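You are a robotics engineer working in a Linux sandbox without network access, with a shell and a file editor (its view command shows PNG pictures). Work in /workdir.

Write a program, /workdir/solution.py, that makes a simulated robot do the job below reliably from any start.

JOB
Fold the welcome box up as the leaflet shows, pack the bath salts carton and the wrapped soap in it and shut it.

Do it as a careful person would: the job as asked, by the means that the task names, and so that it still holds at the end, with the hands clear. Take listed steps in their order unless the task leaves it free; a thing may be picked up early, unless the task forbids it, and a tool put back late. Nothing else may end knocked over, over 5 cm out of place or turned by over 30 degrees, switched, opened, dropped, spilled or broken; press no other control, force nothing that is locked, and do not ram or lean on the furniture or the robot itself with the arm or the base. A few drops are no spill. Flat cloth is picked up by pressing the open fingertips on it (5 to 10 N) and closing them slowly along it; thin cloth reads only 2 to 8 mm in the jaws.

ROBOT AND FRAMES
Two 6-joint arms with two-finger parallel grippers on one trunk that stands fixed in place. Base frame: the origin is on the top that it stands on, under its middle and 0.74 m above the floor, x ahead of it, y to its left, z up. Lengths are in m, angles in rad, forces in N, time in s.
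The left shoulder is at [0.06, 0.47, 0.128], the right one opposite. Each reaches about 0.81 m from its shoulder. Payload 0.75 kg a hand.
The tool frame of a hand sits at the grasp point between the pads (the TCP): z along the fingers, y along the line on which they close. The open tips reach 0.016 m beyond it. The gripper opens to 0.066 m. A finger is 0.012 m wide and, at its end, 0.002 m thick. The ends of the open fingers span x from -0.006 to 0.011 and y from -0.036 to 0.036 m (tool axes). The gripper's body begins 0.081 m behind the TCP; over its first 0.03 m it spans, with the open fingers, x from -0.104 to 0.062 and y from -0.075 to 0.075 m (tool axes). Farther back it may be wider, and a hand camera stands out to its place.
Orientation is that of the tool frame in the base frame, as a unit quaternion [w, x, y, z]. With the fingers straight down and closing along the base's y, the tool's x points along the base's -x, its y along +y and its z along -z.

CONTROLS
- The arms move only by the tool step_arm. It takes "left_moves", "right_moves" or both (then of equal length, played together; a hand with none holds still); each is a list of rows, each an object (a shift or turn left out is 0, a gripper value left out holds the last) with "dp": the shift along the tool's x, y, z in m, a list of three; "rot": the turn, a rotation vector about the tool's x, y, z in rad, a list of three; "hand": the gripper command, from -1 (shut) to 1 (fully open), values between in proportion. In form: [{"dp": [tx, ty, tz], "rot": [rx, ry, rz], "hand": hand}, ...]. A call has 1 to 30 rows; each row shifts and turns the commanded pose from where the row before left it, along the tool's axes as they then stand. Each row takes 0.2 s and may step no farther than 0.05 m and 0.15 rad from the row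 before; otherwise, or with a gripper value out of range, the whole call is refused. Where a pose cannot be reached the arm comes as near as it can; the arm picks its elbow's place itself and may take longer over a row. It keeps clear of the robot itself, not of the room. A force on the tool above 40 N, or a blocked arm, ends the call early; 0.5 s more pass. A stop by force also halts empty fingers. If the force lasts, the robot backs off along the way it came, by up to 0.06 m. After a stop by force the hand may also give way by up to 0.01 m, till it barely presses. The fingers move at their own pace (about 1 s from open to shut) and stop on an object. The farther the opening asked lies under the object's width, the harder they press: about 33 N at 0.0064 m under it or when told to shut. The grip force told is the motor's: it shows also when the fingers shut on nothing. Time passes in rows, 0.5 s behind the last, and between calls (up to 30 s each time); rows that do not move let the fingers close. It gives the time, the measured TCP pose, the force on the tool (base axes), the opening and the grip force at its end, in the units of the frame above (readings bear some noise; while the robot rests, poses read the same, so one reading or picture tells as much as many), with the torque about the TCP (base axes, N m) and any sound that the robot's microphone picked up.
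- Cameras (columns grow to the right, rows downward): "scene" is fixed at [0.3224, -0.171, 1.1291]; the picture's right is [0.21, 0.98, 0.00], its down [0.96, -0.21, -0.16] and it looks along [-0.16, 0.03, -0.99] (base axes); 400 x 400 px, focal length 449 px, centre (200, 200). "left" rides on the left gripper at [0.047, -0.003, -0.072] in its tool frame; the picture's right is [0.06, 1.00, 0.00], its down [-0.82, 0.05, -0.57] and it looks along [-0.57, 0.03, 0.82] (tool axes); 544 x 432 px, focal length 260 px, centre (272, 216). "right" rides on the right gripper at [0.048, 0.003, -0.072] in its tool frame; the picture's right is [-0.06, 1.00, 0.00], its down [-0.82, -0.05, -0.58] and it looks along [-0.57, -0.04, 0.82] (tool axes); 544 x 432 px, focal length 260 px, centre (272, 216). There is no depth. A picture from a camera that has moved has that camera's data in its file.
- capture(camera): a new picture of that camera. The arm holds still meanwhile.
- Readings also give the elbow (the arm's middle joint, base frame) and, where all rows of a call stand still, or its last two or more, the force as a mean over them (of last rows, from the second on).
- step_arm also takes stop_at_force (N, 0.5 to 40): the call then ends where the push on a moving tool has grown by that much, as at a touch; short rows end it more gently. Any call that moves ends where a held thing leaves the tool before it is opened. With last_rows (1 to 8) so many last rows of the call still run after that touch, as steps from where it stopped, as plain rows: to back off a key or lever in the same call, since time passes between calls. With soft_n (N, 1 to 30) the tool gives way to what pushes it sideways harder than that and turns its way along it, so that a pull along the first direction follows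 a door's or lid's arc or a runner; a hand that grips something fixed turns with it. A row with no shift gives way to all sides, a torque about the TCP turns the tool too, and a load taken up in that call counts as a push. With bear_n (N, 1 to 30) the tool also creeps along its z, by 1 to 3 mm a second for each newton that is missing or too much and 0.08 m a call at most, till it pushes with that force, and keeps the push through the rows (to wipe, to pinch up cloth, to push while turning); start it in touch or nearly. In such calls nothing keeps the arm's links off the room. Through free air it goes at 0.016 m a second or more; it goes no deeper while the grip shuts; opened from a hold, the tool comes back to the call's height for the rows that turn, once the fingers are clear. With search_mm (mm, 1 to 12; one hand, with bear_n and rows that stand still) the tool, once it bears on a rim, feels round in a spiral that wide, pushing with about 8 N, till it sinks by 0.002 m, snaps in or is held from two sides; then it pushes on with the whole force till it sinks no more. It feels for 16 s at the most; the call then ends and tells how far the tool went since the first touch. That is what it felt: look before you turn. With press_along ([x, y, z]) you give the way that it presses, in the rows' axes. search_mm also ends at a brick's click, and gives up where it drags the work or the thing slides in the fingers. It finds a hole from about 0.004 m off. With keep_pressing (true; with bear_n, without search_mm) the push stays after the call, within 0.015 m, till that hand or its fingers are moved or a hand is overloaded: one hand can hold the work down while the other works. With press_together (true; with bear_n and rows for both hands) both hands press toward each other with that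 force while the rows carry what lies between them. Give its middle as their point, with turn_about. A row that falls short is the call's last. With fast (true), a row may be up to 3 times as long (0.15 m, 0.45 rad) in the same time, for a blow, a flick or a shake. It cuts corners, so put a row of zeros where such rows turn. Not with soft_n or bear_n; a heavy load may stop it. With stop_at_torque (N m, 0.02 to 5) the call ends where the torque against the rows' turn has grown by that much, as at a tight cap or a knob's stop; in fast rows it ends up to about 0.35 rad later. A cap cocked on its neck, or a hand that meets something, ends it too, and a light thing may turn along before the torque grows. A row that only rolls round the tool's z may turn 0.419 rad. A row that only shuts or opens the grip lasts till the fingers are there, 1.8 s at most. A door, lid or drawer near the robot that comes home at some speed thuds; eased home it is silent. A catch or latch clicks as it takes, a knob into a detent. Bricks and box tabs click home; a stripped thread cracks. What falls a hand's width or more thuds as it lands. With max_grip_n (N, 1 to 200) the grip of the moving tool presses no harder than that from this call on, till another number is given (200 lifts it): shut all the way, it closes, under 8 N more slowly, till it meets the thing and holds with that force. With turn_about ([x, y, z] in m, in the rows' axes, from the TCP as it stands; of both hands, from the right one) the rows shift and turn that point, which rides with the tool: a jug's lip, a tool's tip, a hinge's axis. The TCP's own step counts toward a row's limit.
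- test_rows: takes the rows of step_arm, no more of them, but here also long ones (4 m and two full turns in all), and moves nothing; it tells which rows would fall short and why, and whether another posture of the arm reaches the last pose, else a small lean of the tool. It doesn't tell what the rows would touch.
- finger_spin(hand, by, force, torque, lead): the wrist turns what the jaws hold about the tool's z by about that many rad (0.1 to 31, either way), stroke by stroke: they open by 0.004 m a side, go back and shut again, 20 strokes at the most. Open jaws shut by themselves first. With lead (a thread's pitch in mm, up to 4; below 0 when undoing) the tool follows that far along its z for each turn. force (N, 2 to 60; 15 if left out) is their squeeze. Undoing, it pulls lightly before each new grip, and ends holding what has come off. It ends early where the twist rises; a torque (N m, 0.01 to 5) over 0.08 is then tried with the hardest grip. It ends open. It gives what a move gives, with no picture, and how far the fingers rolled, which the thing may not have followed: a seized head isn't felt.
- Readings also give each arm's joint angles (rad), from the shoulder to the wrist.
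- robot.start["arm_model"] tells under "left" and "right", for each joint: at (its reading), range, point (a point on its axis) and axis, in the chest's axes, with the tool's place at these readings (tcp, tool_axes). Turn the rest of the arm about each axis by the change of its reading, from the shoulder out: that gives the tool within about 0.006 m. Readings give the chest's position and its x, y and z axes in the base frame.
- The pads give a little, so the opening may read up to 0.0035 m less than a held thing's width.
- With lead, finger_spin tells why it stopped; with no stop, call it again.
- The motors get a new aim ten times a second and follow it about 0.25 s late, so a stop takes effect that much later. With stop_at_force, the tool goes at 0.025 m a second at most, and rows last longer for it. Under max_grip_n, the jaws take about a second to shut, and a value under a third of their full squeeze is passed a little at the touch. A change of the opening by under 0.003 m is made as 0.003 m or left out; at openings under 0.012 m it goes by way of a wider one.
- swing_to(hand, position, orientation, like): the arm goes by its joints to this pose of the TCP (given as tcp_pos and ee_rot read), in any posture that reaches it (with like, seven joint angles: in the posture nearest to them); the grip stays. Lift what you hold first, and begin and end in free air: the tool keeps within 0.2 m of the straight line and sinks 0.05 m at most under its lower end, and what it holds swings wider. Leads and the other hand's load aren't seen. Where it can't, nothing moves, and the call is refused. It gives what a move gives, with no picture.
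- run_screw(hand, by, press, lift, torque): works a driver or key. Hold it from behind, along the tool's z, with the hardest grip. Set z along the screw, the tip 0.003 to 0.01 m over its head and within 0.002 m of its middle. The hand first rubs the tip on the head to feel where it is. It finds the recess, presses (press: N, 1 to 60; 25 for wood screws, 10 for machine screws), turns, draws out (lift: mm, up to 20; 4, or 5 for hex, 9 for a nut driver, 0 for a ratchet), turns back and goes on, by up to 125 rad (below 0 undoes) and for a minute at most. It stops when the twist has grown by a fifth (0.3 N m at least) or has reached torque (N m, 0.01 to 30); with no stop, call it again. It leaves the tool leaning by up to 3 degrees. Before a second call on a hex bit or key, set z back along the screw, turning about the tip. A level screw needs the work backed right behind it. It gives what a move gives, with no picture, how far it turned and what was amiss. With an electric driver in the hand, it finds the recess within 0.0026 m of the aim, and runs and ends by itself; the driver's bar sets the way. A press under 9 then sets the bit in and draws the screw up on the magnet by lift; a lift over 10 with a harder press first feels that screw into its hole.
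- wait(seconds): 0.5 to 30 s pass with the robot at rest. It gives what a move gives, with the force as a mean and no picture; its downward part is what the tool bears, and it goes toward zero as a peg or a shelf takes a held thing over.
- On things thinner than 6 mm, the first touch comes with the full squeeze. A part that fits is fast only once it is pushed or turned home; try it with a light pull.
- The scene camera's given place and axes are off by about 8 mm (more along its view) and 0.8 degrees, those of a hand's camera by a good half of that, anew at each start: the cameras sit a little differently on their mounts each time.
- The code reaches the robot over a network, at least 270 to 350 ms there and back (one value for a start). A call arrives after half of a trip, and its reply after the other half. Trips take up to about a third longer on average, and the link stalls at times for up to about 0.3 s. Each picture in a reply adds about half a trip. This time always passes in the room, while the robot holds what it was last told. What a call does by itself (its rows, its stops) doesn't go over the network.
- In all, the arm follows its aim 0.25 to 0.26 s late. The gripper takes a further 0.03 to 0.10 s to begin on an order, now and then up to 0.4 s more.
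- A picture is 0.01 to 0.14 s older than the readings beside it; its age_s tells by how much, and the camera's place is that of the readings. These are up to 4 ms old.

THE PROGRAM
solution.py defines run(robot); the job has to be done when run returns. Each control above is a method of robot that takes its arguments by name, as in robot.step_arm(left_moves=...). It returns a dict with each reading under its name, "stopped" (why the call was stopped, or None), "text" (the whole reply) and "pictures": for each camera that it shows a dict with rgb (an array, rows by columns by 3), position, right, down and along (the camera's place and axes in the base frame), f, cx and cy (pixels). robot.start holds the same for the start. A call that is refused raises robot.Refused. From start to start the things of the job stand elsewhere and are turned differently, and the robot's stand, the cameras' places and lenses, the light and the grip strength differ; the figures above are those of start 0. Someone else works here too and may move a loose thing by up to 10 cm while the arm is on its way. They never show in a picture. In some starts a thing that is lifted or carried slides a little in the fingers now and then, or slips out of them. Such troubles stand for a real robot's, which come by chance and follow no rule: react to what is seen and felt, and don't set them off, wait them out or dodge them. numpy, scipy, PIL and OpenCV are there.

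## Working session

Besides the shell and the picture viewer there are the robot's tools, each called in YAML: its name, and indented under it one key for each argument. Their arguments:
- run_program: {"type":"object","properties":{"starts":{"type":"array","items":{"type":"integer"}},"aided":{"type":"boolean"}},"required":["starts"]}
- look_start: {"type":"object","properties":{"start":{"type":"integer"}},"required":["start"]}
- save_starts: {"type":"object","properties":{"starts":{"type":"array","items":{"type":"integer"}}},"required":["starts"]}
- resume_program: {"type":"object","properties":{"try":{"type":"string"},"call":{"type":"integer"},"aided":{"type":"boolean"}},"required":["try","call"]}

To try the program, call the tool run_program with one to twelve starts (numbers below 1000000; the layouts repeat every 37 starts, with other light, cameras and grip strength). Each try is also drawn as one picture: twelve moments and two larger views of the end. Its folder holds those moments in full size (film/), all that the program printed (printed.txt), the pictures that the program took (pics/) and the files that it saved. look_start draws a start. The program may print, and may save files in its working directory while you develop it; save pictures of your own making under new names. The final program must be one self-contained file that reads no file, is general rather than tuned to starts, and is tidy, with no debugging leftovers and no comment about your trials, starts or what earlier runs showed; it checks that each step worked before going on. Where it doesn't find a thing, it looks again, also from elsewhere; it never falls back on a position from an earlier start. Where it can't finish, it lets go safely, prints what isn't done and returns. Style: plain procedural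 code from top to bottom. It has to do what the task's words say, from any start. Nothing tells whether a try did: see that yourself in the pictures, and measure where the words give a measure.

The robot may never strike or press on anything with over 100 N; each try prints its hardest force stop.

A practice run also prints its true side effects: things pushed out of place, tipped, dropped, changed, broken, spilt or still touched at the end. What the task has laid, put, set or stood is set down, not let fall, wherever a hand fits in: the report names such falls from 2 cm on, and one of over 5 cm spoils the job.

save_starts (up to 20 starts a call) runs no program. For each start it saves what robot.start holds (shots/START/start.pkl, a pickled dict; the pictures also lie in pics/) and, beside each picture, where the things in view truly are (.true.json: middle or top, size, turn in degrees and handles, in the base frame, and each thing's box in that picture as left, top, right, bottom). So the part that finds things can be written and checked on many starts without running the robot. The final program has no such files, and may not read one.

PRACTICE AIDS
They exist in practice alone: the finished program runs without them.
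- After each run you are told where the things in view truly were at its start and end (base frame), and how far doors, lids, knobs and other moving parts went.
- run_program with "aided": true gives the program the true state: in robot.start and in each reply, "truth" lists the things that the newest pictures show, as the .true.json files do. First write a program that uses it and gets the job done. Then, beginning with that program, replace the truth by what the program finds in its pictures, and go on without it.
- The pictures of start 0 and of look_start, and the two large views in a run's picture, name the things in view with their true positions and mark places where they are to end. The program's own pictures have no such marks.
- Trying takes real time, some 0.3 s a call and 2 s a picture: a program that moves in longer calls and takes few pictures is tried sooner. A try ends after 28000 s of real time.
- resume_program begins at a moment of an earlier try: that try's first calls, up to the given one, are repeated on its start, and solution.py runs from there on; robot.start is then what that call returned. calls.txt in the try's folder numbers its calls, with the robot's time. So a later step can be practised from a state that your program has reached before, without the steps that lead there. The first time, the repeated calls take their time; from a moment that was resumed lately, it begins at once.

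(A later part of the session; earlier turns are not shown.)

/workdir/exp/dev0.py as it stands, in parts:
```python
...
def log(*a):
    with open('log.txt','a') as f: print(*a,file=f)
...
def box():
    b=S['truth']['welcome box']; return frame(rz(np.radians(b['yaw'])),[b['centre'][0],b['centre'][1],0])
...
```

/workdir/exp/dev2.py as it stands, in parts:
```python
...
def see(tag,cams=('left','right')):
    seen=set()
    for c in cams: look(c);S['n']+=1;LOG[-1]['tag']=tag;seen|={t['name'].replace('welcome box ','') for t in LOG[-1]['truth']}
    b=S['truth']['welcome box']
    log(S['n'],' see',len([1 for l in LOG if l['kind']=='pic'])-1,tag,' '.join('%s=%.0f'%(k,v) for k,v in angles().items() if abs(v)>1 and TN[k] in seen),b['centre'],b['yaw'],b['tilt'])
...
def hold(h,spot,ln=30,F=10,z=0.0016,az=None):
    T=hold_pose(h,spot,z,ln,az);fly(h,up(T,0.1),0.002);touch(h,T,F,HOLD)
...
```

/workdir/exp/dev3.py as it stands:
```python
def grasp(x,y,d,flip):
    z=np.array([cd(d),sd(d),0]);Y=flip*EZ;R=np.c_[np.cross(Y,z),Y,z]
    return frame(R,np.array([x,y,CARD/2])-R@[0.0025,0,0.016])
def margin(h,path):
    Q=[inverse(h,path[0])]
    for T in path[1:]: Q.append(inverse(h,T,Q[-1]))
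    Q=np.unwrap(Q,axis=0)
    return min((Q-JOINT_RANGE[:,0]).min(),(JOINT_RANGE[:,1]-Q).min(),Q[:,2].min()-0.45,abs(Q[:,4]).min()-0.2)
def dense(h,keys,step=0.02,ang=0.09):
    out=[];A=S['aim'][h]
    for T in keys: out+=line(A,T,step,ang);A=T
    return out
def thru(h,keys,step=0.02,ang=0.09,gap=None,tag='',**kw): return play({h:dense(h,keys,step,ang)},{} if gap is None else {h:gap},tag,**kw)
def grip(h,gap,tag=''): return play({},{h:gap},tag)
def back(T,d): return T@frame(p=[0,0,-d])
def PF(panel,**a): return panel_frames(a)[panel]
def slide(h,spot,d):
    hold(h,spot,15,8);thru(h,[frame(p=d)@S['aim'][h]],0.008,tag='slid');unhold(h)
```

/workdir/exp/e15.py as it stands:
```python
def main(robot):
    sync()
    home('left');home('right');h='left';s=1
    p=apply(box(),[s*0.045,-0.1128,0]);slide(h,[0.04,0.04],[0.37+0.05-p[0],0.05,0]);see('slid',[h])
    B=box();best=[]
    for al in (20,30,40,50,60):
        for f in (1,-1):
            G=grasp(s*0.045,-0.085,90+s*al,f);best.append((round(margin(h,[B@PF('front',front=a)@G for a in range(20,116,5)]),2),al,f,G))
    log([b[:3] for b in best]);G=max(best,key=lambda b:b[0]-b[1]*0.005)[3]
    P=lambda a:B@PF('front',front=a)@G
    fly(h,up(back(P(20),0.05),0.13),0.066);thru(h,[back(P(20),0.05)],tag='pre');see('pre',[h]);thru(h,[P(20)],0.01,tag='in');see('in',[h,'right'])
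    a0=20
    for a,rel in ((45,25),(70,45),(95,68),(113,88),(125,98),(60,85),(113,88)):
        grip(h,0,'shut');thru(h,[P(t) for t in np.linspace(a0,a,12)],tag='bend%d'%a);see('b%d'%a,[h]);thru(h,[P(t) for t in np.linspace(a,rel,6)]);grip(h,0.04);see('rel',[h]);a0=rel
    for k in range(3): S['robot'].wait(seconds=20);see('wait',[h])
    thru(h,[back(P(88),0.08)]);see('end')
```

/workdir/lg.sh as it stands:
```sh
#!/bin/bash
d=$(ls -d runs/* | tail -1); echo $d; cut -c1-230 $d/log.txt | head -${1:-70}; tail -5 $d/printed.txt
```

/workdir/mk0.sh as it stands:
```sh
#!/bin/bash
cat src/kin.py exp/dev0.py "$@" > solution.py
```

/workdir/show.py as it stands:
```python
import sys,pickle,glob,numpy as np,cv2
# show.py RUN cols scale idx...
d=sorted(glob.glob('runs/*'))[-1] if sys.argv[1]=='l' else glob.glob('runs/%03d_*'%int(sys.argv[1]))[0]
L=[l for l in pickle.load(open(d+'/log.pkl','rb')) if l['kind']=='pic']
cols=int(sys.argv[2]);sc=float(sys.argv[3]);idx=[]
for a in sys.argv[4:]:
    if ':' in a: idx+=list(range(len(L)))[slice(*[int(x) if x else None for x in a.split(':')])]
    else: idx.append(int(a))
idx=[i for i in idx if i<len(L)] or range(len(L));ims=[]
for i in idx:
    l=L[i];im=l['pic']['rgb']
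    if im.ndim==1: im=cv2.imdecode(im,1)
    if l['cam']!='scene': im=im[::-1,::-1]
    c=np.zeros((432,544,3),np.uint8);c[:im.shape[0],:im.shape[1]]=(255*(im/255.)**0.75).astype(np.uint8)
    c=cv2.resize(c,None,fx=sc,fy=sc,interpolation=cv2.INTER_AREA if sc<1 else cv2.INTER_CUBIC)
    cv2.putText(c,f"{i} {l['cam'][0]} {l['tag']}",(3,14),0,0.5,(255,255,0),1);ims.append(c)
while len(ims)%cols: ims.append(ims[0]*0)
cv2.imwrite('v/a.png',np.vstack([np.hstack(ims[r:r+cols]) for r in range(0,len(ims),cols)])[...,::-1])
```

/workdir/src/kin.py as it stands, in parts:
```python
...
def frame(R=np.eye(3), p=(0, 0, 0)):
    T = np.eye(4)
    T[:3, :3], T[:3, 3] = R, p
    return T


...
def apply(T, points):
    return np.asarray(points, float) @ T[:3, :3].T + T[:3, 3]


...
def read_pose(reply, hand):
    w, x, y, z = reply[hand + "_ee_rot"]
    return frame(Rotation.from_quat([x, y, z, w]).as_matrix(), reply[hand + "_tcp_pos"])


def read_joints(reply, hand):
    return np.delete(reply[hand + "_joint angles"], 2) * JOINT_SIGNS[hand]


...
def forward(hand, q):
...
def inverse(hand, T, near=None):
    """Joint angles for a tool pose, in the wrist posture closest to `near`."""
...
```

run_program:
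  starts: [12]
  aided: true

```text
start 12: the program ran to its end; ended at 262 s after 200 calls; force stops 0; side effects: none; picture: runs/025_start12/film.png
truly, at the start (base frame, m): welcome box middle [0.215, 0.034, 0.001], turned 98.0 degrees; bath salts carton middle [0.115, -0.314, 0.009], turned -32.0 degrees; welcome box inside top [0.212, 0.034, 0.002], turned 98.0 degrees; wrapped soap middle [0.015, -0.176, 0.009], turned -127.0 degrees; welcome box left inner wall middle [0.24, -0.14, 0.001], turned to 0.0 degrees (shut 90.0, open 0.0); welcome box left wall top middle [0.236, -0.11, 0.001], turned to 0.0 degrees (shut 90.0, open 0.0); welcome box left outer wall middle [0.231, -0.079, 0.001], turned to -0.0 degrees (shut 90.0, open 0.0); welcome box right inner wall middle [0.191, 0.208, 0.001], turned to 0.0 degrees (shut 90.0, open 0.0); welcome box left front ear middle [0.313, -0.061, 0.001], turned to -0.0 degrees (shut 90.0, open 0.0); welcome box right front ear middle [0.283, 0.153, 0.001], turned to -0.0 degrees (shut 90.0, open 0.0); welcome box left back ear middle [0.148, -0.084, 0.001], turned to 0.0 degrees (shut 90.0, open 0.0); welcome box right wall top middle [0.195, 0.178, 0.001], turned to 0.0 degrees (shut 90.0, open 0.0)
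truly, at the end (base frame, m): welcome box middle [0.18, -0.023, 0.001], turned 96.0 degrees; bath salts carton middle [0.115, -0.314, 0.009], turned -32.0 degrees; welcome box inside top [0.176, -0.024, 0.002], turned 96.0 degrees; wrapped soap middle [-0.006, -0.209, 0.009], turned -101.0 degrees; welcome box back wall middle [0.096, -0.033, 0.001], turned to 0.0 degrees (shut 90.0, open 0.0); welcome box right back ear middle [0.086, 0.075, 0.001], turned to 0.1 degrees (shut 90.0, open 0.0); welcome box right outer wall middle [0.168, 0.09, 0.001], turned to 0.0 degrees (shut 90.0, open 0.0); welcome box lid middle [0.013, -0.042, 0.001], turned to -0.0 degrees (shut 90.0, open 0.0); welcome box right lid wing middle [0.001, 0.057, 0.001], turned to 0.1 degrees (shut 90.0, open 0.0); welcome box right wall top middle [0.164, 0.121, 0.001], turned to 0.0 degrees (shut 90.0, open 0.0); welcome box left back ear middle [0.109, -0.14, 0.001], turned to 0.4 degrees (shut 90.0, open 0.0); welcome box front wall middle [0.264, -0.014, 0.001], turned to 0.2 degrees (shut 90.0, open 0.0); welcome box right inner wall middle [0.161, 0.151, 0.001], turned to 0.0 degrees (shut 90.0, open 0.0); welcome box left outer wall middle [0.192, -0.137, 0.001], turned to 0.0 degrees (shut 90.0, open 0.0); welcome box right front ear middle [0.251, 0.093, 0.001], turned to 0.1 degrees (shut 90.0, open 0.0); welcome box left lid wing middle [0.022, -0.14, 0.001], turned to 0.5 degrees (shut 90.0, open 0.0)
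truly, parts that move: welcome box left inner wall turns from 90 (shut) to 0 (open) degrees: 0 at the start, 0 to 0 on the way, 0 at the end; welcome box left wall top turns from 90 (shut) to 0 (open) degrees: 0 at the start, 0 to 0 on the way, 0 at the end; welcome box left outer wall turns from 90 (shut) to 0 (open) degrees: -0 at the start, -0 to 0.1 on the way, 0 at the end; welcome box right inner wall turns from 90 (shut) to 0 (open) degrees: 0 at the start, 0 to 0 on the way, 0 at the end; welcome box left front ear turns from 90 (shut) to 0 (open) degrees: -0 at the start, -0 to -0 on the way, 0 at the end; welcome box right front ear turns from 90 (shut) to 0 (open) degrees: -0 at the start, -0 to 0.1 on the way, 0.1 at the end; welcome box left back ear turns from 90 (shut) to 0 (open) degrees: 0 at the start, 0 to 0.4 on the way, 0.4 at the end; welcome box right wall top turns from 90 (shut) to 0 (open) degrees: 0 at the start, 0 to 0 on the way, 0 at the end
```

```bash
cd /workdir && ./lg.sh 80
```

```text
runs/025_start12
0 0 0.002 8 0.008   tip [38. 20. -0.] box [8. 3.] F [ 2. -5. -1.]  tip [-31. -19.   0.] box [-23. -14.] F [1. 4. 7.]
15 0 0.002 8 0.025   tip [38. 19. -0.] box [21.  9.] F [-1. -3.  3.]  tip [-30. -18.   0.] box [-23. -15.] F [2. 5. 8.]
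15 0 0.002 4 0.008   tip [40. 19.  0.] box [3. 2.] F [ 2. -4. -0.]  tip [-36. -20.   0.] box [-16. -12.] F [0. 4. 3.]
-10 0 0.002 8 0.008   tip [37. 20.  0.] box [19. 10.] F [ 0. -5.  3.]  tip [-29. -18.   0.] box [-19. -14.] F [2. 4. 6.]
35 0 0.002 8 0.008   tip [34. 20. -0.] box [28. 12.] F [-2. -4.  2.]  tip [-25. -17.   0.] box [-25. -18.] F [ 3.  5. 12.]
0 0 0.03 8 0.008   tip [36. 19.  0.] box [17.  8.] F [ 0. -5.  1.]  tip [-29. -18.  -0.] box [-22. -15.] F [2. 6. 5.]
0 15 0.03 8 0.008   tip [37. 20.  0.] box [21. 11.] F [ 0. -4.  2.]  tip [-30. -19.   1.] box [-25. -16.] F [1. 4. 5.]
0 35 0.05 8 0.008   tip [36. 19.  0.] box [27. 15.] F [ 1. -3.  2.]  tip [-25. -19.   0.] box [-27. -20.] F [2. 3. 8.]
15 15 0.03 8 0.008   tip [35. 20.  1.] box [27. 15.] F [ 0. -2.  1.]  tip [-29. -18.   1.] box [-26. -18.] F [2. 4. 7.]
```

```bash
cd /workdir && python3 - <<'E'
s=open('exp/dev3.py').read().replace("hold(h,spot,15,8);thru(h,[frame(p=d)@S['aim'][h]],0.008","hold(h,spot,35,13);thru(h,[frame(p=d)@S['aim'][h]],0.012")
open('exp/dev3.py','w').write(s)
s=open('exp/e15.py').read().replace("""    p=apply(box(),[s*0.045,-0.1128,0]);slide(h,[0.04,0.04],[0.37+0.05-p[0],0.05,0]);see('slid',[h])
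""","""    for k in range(3):
        p=apply(box(),[s*0.045,-0.1128,0])
        if p[0]>0.41: break
        slide(h,[0.04,0.04],[0.37+0.06-p[0],0.12-p[1],0]);see('slid',[h])
""")
open('exp/e15.py','w').write(s)
E
./mk0.sh src/model.py exp/dev1.py exp/dev2.py exp/dev3.py exp/e15.py
```

```text
(no output)
```

run_program:
  starts: [12]
  aided: true

```text
start 12: the program ran to its end; ended at 184 s after 73 calls; force stops 0; side effects: none; picture: runs/026_start12/film.png
truly, at the start (base frame, m): welcome box middle [0.215, 0.034, 0.001], turned 98.0 degrees; bath salts carton middle [0.115, -0.314, 0.009], turned -32.0 degrees; welcome box inside top [0.212, 0.034, 0.002], turned 98.0 degrees; wrapped soap middle [0.015, -0.176, 0.009], turned -127.0 degrees; welcome box left inner wall middle [0.24, -0.14, 0.001], turned to 0.0 degrees (shut 90.0, open 0.0); welcome box left wall top middle [0.236, -0.11, 0.001], turned to 0.0 degrees (shut 90.0, open 0.0); welcome box left outer wall middle [0.231, -0.079, 0.001], turned to -0.0 degrees (shut 90.0, open 0.0); welcome box right inner wall middle [0.191, 0.208, 0.001], turned to 0.0 degrees (shut 90.0, open 0.0); welcome box left front ear middle [0.313, -0.061, 0.001], turned to -0.0 degrees (shut 90.0, open 0.0); welcome box right front ear middle [0.283, 0.153, 0.001], turned to -0.0 degrees (shut 90.0, open 0.0); welcome box left back ear middle [0.148, -0.084, 0.001], turned to 0.0 degrees (shut 90.0, open 0.0); welcome box right wall top middle [0.195, 0.178, 0.001], turned to 0.0 degrees (shut 90.0, open 0.0)
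truly, at the end (base frame, m): welcome box middle [0.295, 0.043, 0.001], turned 96.0 degrees; bath salts carton middle [0.115, -0.314, 0.009], turned -32.0 degrees; welcome box inside top [0.291, 0.042, 0.002], turned 96.0 degrees; wrapped soap middle [0.015, -0.176, 0.009], turned -127.0 degrees; welcome box right front ear middle [0.366, 0.159, 0.001], turned to -0.0 degrees (shut 90.0, open 0.0); welcome box right wall top middle [0.28, 0.187, 0.001], turned to -0.1 degrees (shut 90.0, open 0.0); welcome box right outer wall middle [0.283, 0.156, 0.001], turned to 0.0 degrees (shut 90.0, open 0.0); welcome box right inner wall middle [0.277, 0.217, 0.001], turned to 0.0 degrees (shut 90.0, open 0.0); welcome box front wall middle [0.378, 0.051, 0.001], turned to 1.0 degrees (shut 90.0, open 0.0); welcome box right back ear middle [0.201, 0.142, 0.001], turned to 0.1 degrees (shut 90.0, open 0.0); welcome box back wall middle [0.21, 0.034, 0.001], turned to -0.1 degrees (shut 90.0, open 0.0); welcome box left inner wall middle [0.313, -0.132, 0.002], turned to 0.6 degrees (shut 90.0, open 0.0); welcome box right lid wing middle [0.116, 0.124, 0.001], turned to 0.1 degrees (shut 90.0, open 0.0); welcome box left wall top middle [0.309, -0.102, 0.001], turned to 0.7 degrees (shut 90.0, open 0.0); welcome box left front ear middle [0.388, -0.056, 0.002], turned to 0.4 degrees (shut 90.0, open 0.0); welcome box left outer wall middle [0.306, -0.071, 0.001], turned to 0.0 degrees (shut 90.0, open 0.0)
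truly, parts that move: welcome box left inner wall turns from 90 (shut) to 0 (open) degrees: 0 at the start, -0.1 to 0.7 on the way, 0.6 at the end; welcome box left wall top turns from 90 (shut) to 0 (open) degrees: 0 at the start, -0.1 to 0.8 on the way, 0.7 at the end; welcome box left outer wall turns from 90 (shut) to 0 (open) degrees: -0 at the start, -0 to 3.8 on the way, 0 at the end; welcome box right inner wall turns from 90 (shut) to 0 (open) degrees: 0 at the start, 0 to 0.3 on the way, 0 at the end; welcome box left front ear turns from 90 (shut) to 0 (open) degrees: -0 at the start, -0 to 0.5 on the way, 0.4 at the end; welcome box right front ear turns from 90 (shut) to 0 (open) degrees: -0 at the start, -0 to -0 on the way, -0 at the end; welcome box left back ear turns from 90 (shut) to 0 (open) degrees: 0 at the start, 0 to 3.6 on the way, 1.1 at the end; welcome box right wall top turns from 90 (shut) to 0 (open) degrees: 0 at the start, -0.6 to 0 on the way, -0.1 at the end
```

```bash
cd /workdir && ./lg.sh 80; python3 show.py l 4 0.6 0 1 2 3 4 5 10 -1
```

```text
runs/026_start12
12 slid l tip [ 40.4 -55.8   4.9] err [-5.  16.9 -0.1] 2.1deg F [0. 6. 9.] gap 1.6 0.1
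15  see 0 slid  [0.305, 0.047, 0.001] 97.0 0
[(np.float64(-0.06), 20, 1), (np.float64(0.08), 20, -1), (np.float64(-0.09), 30, 1), (np.float64(-0.04), 30, -1), (np.float64(-0.06), 40, 1), (np.float64(-0.25), 40, -1), (np.float64(0.21), 50, 1), (np.float64(-0.23), 50, -1), (np
18 pre l tip [  87.8 -110.5   25.2] err [-0.5 -3.7  5.9] 3.4deg F [ 2.  2. 12.] gap 66.0 0.1
19  see 1 pre  [0.305, 0.047, 0.001] 97.0 0
20 in l tip [  59.  -105.9   21.2] err [ 14.  -22.7  10.5] 7.5deg F [11. -2. 19.] gap 66.0 0.1
22  see 3 in  [0.305, 0.047, 0.001] 97.0 0
23 shut l tip [  58.  -105.7   20.3] err [ 13.  -22.5   9.6] 8.0deg F [11. -1. 19.] gap 0.7 29.5
24 bend45 l tip [ 51.5 -87.7  32.3] err [  6.5 -11.2  10.9] 5.7deg F [ 7. -1. 12.] gap 1.8 29.8
25  see 4 b45 front=11 back=4 back ear-=3 outer-=2 [0.286, 0.036, 0.01] 98.0 5
28  see 5 rel front=1 back ear-=1 [0.297, 0.038, 0.001] 98.0 0
29 shut l tip [  58.3 -110.5   26.3] err [  6.9 -18.3  13.2] 6.0deg F [ 5. -2. 17.] gap 0.0 23.7
30 bend70 l tip [ 53.6 -81.7  37.8] err [ 2.  -5.8  9.8] 3.9deg F [ 5.  1. 12.] gap 0.0 23.8
31  see 6 b70 front=1 back ear-=1 [0.297, 0.038, 0.001] 98.0 0
34  see 7 rel front=1 back ear-=1 [0.297, 0.038, 0.001] 98.0 0
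35 shut l tip [  54.  -100.2   34.6] err [  2.5 -13.7  13.3] 4.5deg F [ 1. -0. 20.] gap 0.0 23.8
36 bend95 l tip [ 50.  -65.7  39.2] err [-1.9 -2.3  9.5] 1.7deg F [ 2.  1. 10.] gap 0.0 23.5
37  see 8 b95 front=1 back ear-=1 [0.298, 0.038, 0.001] 98.0 0
40  see 9 rel front=1 back ear-=1 [0.298, 0.038, 0.001] 98.0 0
41 shut l tip [ 50.1 -83.7  40.3] err [-1.7 -7.8 12.6] 1.7deg F [ 4. -0. 18.] gap 0.0 23.7
42 bend113 l tip [ 46.9 -52.7  43.7] err [-5.2  0.9 16.2] 2.1deg F [ 5.  6. 20.] gap 0.0 23.2
43  see 10 b113 front=1 back ear-=1 [0.301, 0.035, 0.002] 97.0 1
46  see 11 rel front=1 back ear-=1 [0.3, 0.036, 0.001] 97.0 0
47 shut l tip [ 51.4 -67.8  38. ] err [-3.9 -4.5  8.2] 1.2deg F [-1. -0. 10.] gap 0.0 23.1
48 bend125 l tip [ 47.1 -41.7  41.1] err [-8.2  3.9 16.5] 4.5deg F [ 3.  9. 27.] gap 0.0 23.2
49  see 12 b125 front=1 back ear-=1 [0.302, 0.033, 0.002] 95.0 1
52  see 13 rel front=1 back ear-=1 [0.302, 0.035, 0.001] 96.0 0
53 shut l tip [ 52.3 -60.3  41.8] err [-5.2 -4.9 12.2] 3.1deg F [-1. -2. 14.] gap 0.0 23.7
54 bend60 l tip [ 57.2 -87.3  42.4] err [ -0.6 -13.4  16.5] 2.5deg F [-2. -5. 19.] gap 0.0 23.3
55  see 14 b60 front=1 back ear-=1 [0.299, 0.038, 0.001] 96.0 0
58  see 15 rel front=1 back ear-=1 [0.299, 0.038, 0.001] 96.0 0
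59 shut l tip [ 52.8 -69.2  37.4] err [-1.5 -4.5  7.7] 2.2deg F [-3. -4.  3.] gap 0.0 23.2
60 bend113 l tip [ 50.9 -52.5  43.1] err [-3.1 -1.7 15.6] 1.8deg F [ 3.  4. 17.] gap 0.0 23.9
61  see 16 b113 front=1 back ear-=1 [0.3, 0.036, 0.002] 96.0 1
64  see 17 rel back ear-=1 [0.298, 0.037, 0.001] 96.0 0
65  see 18 wait back ear-=1 [0.298, 0.037, 0.001] 96.0 0
66  see 19 wait back ear-=1 [0.298, 0.037, 0.001] 96.0 0
67  see 20 wait back ear-=1 [0.298, 0.037, 0.002] 96.0 0
70  see 22 end  [0.295, 0.043, 0.001] 96.0 0
```

View /workdir/v/a.png

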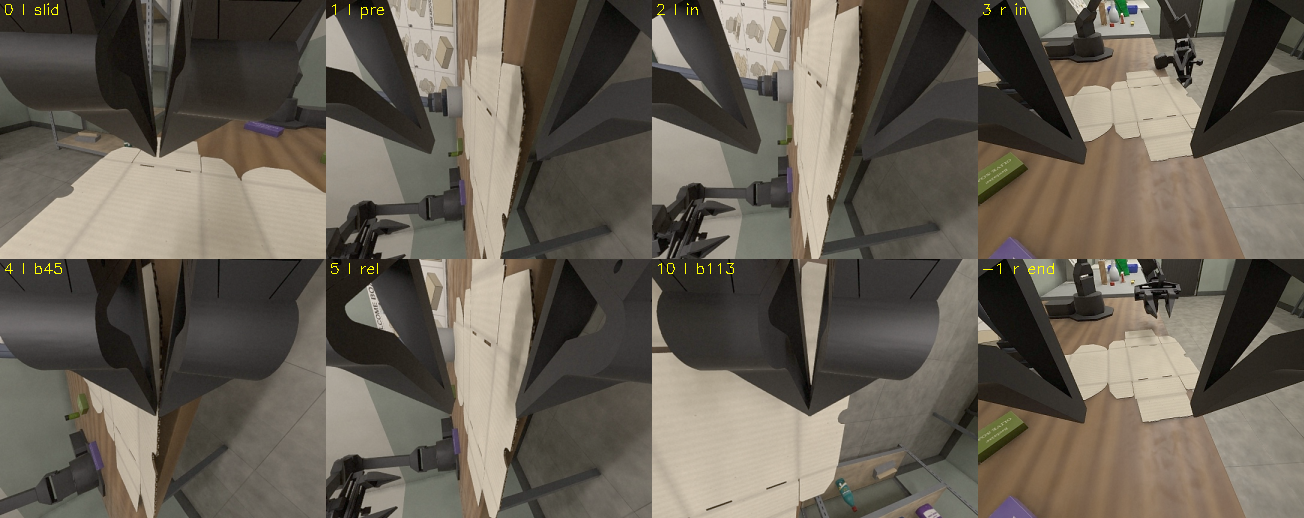

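```bash
cd /workdir && python3 - <<'E'
import pickle,cv2,numpy as np,glob
L=[l for l in pickle.load(open('runs/026_start12/log.pkl','rb')) if l['kind']=='pic']
ims=[]
for i in (3,22):
    im=cv2.imdecode(L[i]['pic']['rgb'],1)[::-1,::-1][20:170,270:420,::-1];ims.append(cv2.resize((255*(im/255.)**0.55).astype('u1'),None,fx=3,fy=3,interpolation=cv2.INTER_CUBIC))
f=sorted(glob.glob('runs/026_start12/film/*'));print(f)
im=cv2.imread(f[5]);print(im.shape);ims.append(cv2.resize(im,(int(im.shape[1]*450/im.shape[0]),450)))
cv2.imwrite('v/a.png',np.hstack(ims))
exec(open('src/kin.py').read())
np.set_printoptions(precision=3,suppress=True)
for l in pickle.load(open('runs/026_start12/log.pkl','rb')):
    if l['kind']=='move' and l['tag'] in('pre','in','bend45','bend70','bend95','bend113','bend125','bend60'):
        q=inverse('left',read_pose(l['r'],'left'),read_joints(l['r'],'left'));T=forward('left',q+np.radians([-1.76,0.29,0.21,4.13,-0.9,1.13]))
        F=np.array(l['r']['left_contact_force']);M=np.array(l['r']['left_torque']);r=np.cross(F,M)/(F@F)
        print(l['tag'],q,'down in tool',-T[2,:3],'z %.3f'%T[2,3],'contact',T[:3,:3].T@(r+F/F[2]*(-T[2,3]-r[2])))
E
```

```text
['runs/026_start12/film/00_0s.png', 'runs/026_start12/film/01_15s.png', 'runs/026_start12/film/02_26s.png', 'runs/026_start12/film/03_42s.png', 'runs/026_start12/film/04_53s.png', 'runs/026_start12/film/05_67s.png', 'runs/026_start12/film/06_74s.png', 'runs/026_start12/film/07_88s.png', 'runs/026_start12/film/08_102s.png', 'runs/026_start12/film/09_114s.png', 'runs/026_start12/film/10_159s.png', 'runs/026_start12/film/11_184s.png']
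(400, 640, 3)
pre [-0.255  0.774  1.707 -1.478  1.499 -1.993] down in tool [-0.243 -0.955  0.168] z 0.027 contact [-0.087 -0.021 -0.084]
in [-0.319  0.787  1.707 -1.567  1.44  -2.043] down in tool [-0.191 -0.968  0.162] z 0.023 contact [-0.099 -0.02  -0.091]
bend45 [-0.383  0.602  1.859 -1.547  1.206 -1.686] down in tool [-0.55  -0.76   0.346] z 0.036 contact [-0.111 -0.011 -0.095]
bend70 [-0.469  0.44   2.038 -1.667  0.949 -1.234] down in tool [-0.796 -0.393  0.46 ] z 0.043 contact [-0.112 -0.007 -0.106]
bend95 [-0.588  0.331  2.214 -2.032  0.738 -0.569] down in tool [-0.872  0.068  0.486] z 0.045 contact [-0.115  0.03  -0.119]
bend113 [-0.693  0.297  2.327 -2.474  0.72   0.08 ] down in tool [-0.803  0.411  0.432] z 0.049 contact [-0.105  0.023 -0.104]
bend125 [-0.763  0.322  2.379 -2.741  0.804  0.512] down in tool [-0.685  0.624  0.376] z 0.045 contact [-0.1    0.024 -0.101]
bend60 [-0.432  0.5    1.948 -1.612  1.051 -1.34 ] down in tool [-0.775 -0.479  0.412] z 0.047 contact [-0.101 -0.017 -0.097]
bend113 [-0.684  0.295  2.325 -2.46   0.715  0.073] down in tool [-0.8    0.411  0.437] z 0.048 contact [-0.099  0.021 -0.091]
```

View /workdir/v/a.png

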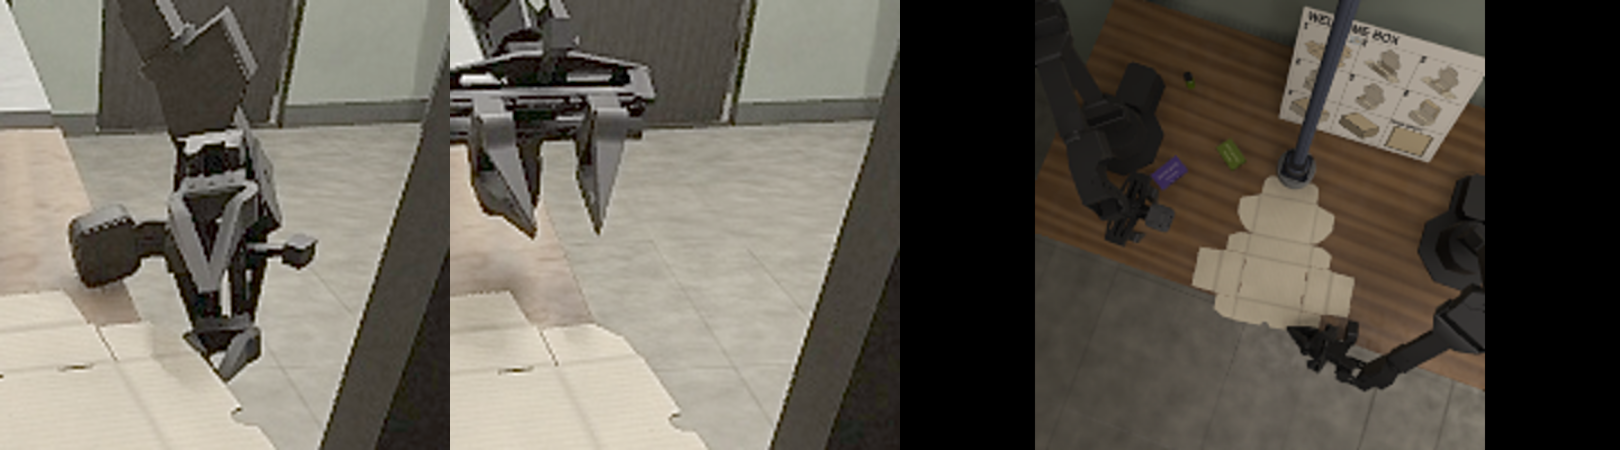

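```bash
cd /workdir
grep -h -A3 "swing_to" runs/026_start12/calls.txt | head -5 | cut -c1-250; python3 - <<'E'
import pickle
s=pickle.load(open('/workdir/shots/12/start.pkl','rb'))
for j in s['arm_model']['left']['joints'] if 'joints' in s['arm_model']['left'] else s['arm_model']['left']: print(j)
L=pickle.load(open('/workdir/runs/026_start12/log.pkl','rb'));print(L[5]['r']['text'][-700:]);print(L[5]['r'].keys())
E
cat exp/flatfit.py; cat cal2.py
```

```text
1 0.9 s swing_to
2 2.0 s swing_to
3 6.1 s step_arm
4 10.8 s step_arm
5 14.6 s step_arm
at
range
point
axis
slides
tcp
tool_axes
92]
left_contact_force: [0.6, -0.7, 2.1]
left_torque: [0.11, 0.04, -0.02]
left_finger_gap: 0.0018
left_grasp_force: 0.0
left_joint angles: [1.274, 0.155, 0.0, 2.279, 0.126, 0.106, -0.038]
left_elbow: [0.091, 0.3691, 0.415]
right_tcp_pos: [0.26, -0.2707, 0.1845]
right_ee_rot: [-0.073, 0.712, -0.695, -0.069]
right_contact_force: [-0.3, -0.2, 0.3]
right_torque: [-0.05, 0.05, 0.0]
right_finger_gap: 0.066
right_grasp_force: 0.1
right_joint angles: [0.674, -0.328, 0.0, 2.07, 0.162, 1.276, -0.96]
right_elbow: [0.028, -0.4949, 0.4311]
left joints allow a turn about the tool's z of: [3.142, -3.142]
chest position: [-0.0001, -0.0, 0.1282]
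chest axes: [[1.0, 0.0, 0.0], [0.0, 1.0, 0.0], [0.0, 0.0, 1.0]]
dict_keys(['stopped', 'text', 'time', 'left_tcp_pos', 'left_ee_rot', 'left_contact_force', 'left_torque', 'left_finger_gap', 'left_grasp_force', 'left_joint angles', 'left_elbow', 'right_tcp_pos', 'right_ee_rot', 'right_contact_force', 'right_torque', 'right_finger_gap', 'right_grasp_force', 'right_joint angles', 'right_elbow', "left joints allow a turn about the tool's z of", 'chest position', 'chest axes', 'truth'])
def camera_pose(p): 
    U,_,V=np.linalg.svd(np.c_[p['right'],p['down'],p['along']])
    return frame(U@V,p['position'])
def pix(p,q): return np.c_[p['cx']-0.5+p['f']*q[:,0]/q[:,2],p['cy']-0.5+p['f']*q[:,1]/q[:,2]]
def sample(im,uv):
    uv=uv.astype(np.float32);return cv2.remap(im,uv[...,0],uv[...,1],cv2.INTER_LINEAR,borderMode=cv2.BORDER_CONSTANT,borderValue=0)
_b=EDGES['place']+0.003*np.cross(EDGES['along'],EZ)
FREE=~np.any([inside(p['outline'],_b)&(EDGES['panel']!=k) for k,p in enumerate(PANELS.values())],0)&~EDGES['creased']
def flatfit(p,T,sr=0.06,st=0.01,shift=40,only=None):
    """T: camera in box frame"""
    g=cv2.GaussianBlur(p['rgb'][...,1:].mean(2).astype(np.float32),(0,0),0.8)
    gx,gy=cv2.Sobel(g,cv2.CV_32F,1,0)/8,cv2.Sobel(g,cv2.CV_32F,0,1)/8
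    rgb=cv2.GaussianBlur(p['rgb'].astype(np.float32),(0,0),1)
    top=np.percentile(g,97);dark=(rgb[...,0]<0.5*top)&(rgb[...,0]<1.3*rgb[...,2]+4)
    dark=cv2.dilate(cv2.morphologyEx(dark.astype(np.uint8),cv2.MORPH_OPEN,np.ones((7,7))),np.ones((9,9)));ok=(1-dark).astype(np.float32);ok[:3]=ok[-3:]=0;ok[:,:3]=ok[:,-3:]=0
    sel=FREE if only is None else FREE&np.isin(EDGES['panel'],[NAMES.index(n) for n in only])
    P=EDGES['place'][sel]+[0,0,CARD/2];A=EDGES['along'][sel]
    def geo(T):
        q=apply(inv(T),P);uv=pix(p,q);d=pix(p,apply(inv(T),P+1e-4*A))-uv;d/=np.linalg.norm(d,axis=1)[:,None]
        n=np.c_[-d[:,1],d[:,0]];return q,uv,n
    T0=T
    if shift:
        bx,by=[cv2.GaussianBlur(a*ok/np.maximum(np.hypot(gx,gy),top*0.06),(0,0),2.5) for a in (gx,gy)]
        best=(-1e9,)
        sh=np.array([(a,b) for a in range(-shift,shift+1,4) for b in range(-shift,shift+1,4)])
        q,uv,n=geo(T);m=(q[:,2]>0.03)&(abs(uv[:,0]-p['cx'])<p['cx']+30)&(abs(uv[:,1]-p['cy'])<p['cy']+30);q,n=q[m][::2],n[m][::2]
        for roll in np.radians(np.arange(-6,6.1,1.5)):
            Rs=Rotation.from_rotvec(np.c_[sh/p['f'],np.full(len(sh),roll)]).as_matrix()
            u=pix(p,(q@Rs).reshape(-1,3)).reshape(len(sh),-1,2)
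            sc=-(sample(bx,u)*n[:,0]+sample(by,u)*n[:,1]).sum(1)
            if sc.max()>best[0]: best=(sc.max(),Rs[sc.argmax()])
        T=T@frame(best[1])
    for rng in [14,10,7,5,3,3,2,2]:
        q,uv,n=geo(T);s=np.arange(-rng,rng+0.1,0.5);u=uv[:,None]+n[:,None]*s[:,None]
        d=-(sample(gx,u)*n[:,:1]+sample(gy,u)*n[:,1:]);k=(d*sample(ok,u)*np.exp(-0.5*(s/rng)**2)).argmax(1).clip(1,len(s)-2);i=np.arange(len(k))
        for _ in range(2): k=(k+(d[i,k+1]>d[i,k])-1*(d[i,k-1]>d[i,k])).clip(1,len(s)-2)
        a,b,c=d[i,k-1],d[i,k],d[i,k+1];e=s[k]+0.25*(a-c)/np.minimum(a-2*b+c,-1e-6)
        m=(q[:,2]>0.03)&(b>top*0.025)&(sample(ok,u)[i,k]>0.99)&(b>=a)&(b>=c)
        q,n,e,uv=q[m],n[m],e[m],uv[m]
        G=p['f']/q[:,2:]*np.c_[n,-(n*q[:,:2]).sum(1)/q[:,2]]
        J=np.c_[np.cross(G,q),-G];D=inv(T)@T0;r0=np.r_[rotvec(D[:3,:3]),D[:3,3]];W0=np.diag([sr**-2]*3+[st**-2]*3);x=np.zeros(6)
        for _ in range(4):
            w=1/(1+((e-J@x)/(rng*0.3))**2)**2;H=(J.T*w)@J/4;x=np.linalg.solve(H+W0,(J.T*w)@e/4+W0@r0)
        T=T@frame(rot(x[:3]),x[3:])
    res=e-J@x
    return T,{'H':H,'n':int((abs(res)<1).sum()),'rms':np.sqrt(np.median(res**2))*1.48,'uv':uv,'res':res,'idx':np.nonzero(sel)[0][m],'scale':q[:,2]/p['f']}
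import pickle,time
from scipy.optimize import least_squares
for f in ['src/kin.py','src/model.py','exp/flatfit.py']: exec(open(f).read())
np.set_printoptions(precision=2,suppress=True,linewidth=200)
out=pickle.load(open('cal1.pkl','rb'))
def tw(D): return np.r_[rotvec(D[:3,:3]),D[:3,3]]
def grav(q):
    # torque of gravity about each joint, rough ViperX masses
    R1=rz(q[0]);R2=R1@ry(q[1]);pe=R2@UPPER_ARM;R3=R2@ry(q[2]);pw=pe+R3[:,2]*0.3;R4=R3@rz(q[3]);R5=R4@ry(q[4]);R6=R5@rz(q[5])
    M=[(1,0.8,R2@[0.02,0,0.226]),(2,0.79,pe+R3[:,2]*0.105),(3,0.32,pe+R3[:,2]*0.25),(4,0.41,pw+R5[:,2]*0.047),(5,0.6,pw+R6@[-0.005,0,0.115])]
    ax=[EZ,R1[:,1],R1[:,1],R3[:,2],R4[:,1],R5[:,2]];pt=[0*pe,0*pe,pe,pw,pw,pw]
    return np.array([sum(ax[j]@np.cross(c-pt[j],[0,0,-9.81*m]) for k,m,c in M if k>=j) for j in range(6)])
print('fk err',np.abs([tw(inv(o['read'])@forward(o['h'],o['q'])) for o in out]).mean(0)*1000)
R=[]
for run in ['008_start12','008_start17']:
  for h in HANDS:
    O=[o for o in out if o['run']==run and o['h']==h and o['info']['n']>80]
    M=[inv(o['read'])@o['C'] for o in O];M0=M[0]@(lambda v:frame(rot(v[:3]),v[3:]))(np.mean([tw(inv(M[0])@m) for m in M],0))
    print(run,h,'mount sd',np.std([tw(inv(M0)@m) for m in M],0)*1000)
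    Q=np.array([inverse(h,o['C']@inv(M0),o['q']) for o in O]);G=np.array([grav(q) for q in Q]);QC=np.array([inverse(h,o['cmd'],o['q']) for o in O])
    def res(x,mode):
        r=[]
        for o,q,g,qc in zip(O,Q,G,QC):
            dq=x[:6]+(x[15:21]*g if mode>0 else 0)+(x[21:27]*np.tanh(g/0.02) if mode>1 else 0)+(x[27:33]*np.tanh((qc-q)/0.002) if mode>2 else 0)
            C=forward(h,q+dq)@M0@frame(rot(x[6:9]),x[9:12]);B=o['B']@frame(rz(x[12]),[x[13],x[14],0])
            r.append(tw(inv(B@o['T'])@C))
        return np.array(r)
    for mode in range(4):
        s=least_squares(lambda x:np.r_[(res(x,mode)*[200,200,200,1000,1000,1000]).ravel(),x*np.r_[[10]*6,[50]*3,[150]*3,200,2000,2000,[5]*18]],np.zeros(33),loss='soft_l1')
        r=res(s.x,mode);print('  mode',mode,'deg',np.degrees(r[:,:3].std(0)),'mm',r[:,3:].std(0)*1000)
        if mode in(0,3): print('     off',np.degrees(s.x[:6]),'mount',np.degrees(s.x[6:9]),s.x[9:12]*1000,'box',np.degrees(s.x[12]).round(2),s.x[13:15]*1000)
    print('     flex',np.degrees(s.x[15:21]),'lash',np.degrees(s.x[21:27]),'dir',np.degrees(s.x[27:33]))
    print('     servo err deg pct',np.degrees(np.percentile(Q-QC,[5,25,75,95],axis=0)).T.round(2).tolist())
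    D=np.array([inverse(h,o['B']@frame(rz(s.x[12]),[s.x[13],s.x[14],0])@o['T']@inv(M0@frame(rot(s.x[6:9]),s.x[9:12])),o['q']) for o in O])-Q
    R.append((Q,G,QC,D))
pickle.dump(R,open('cal2.pkl','wb'))
```

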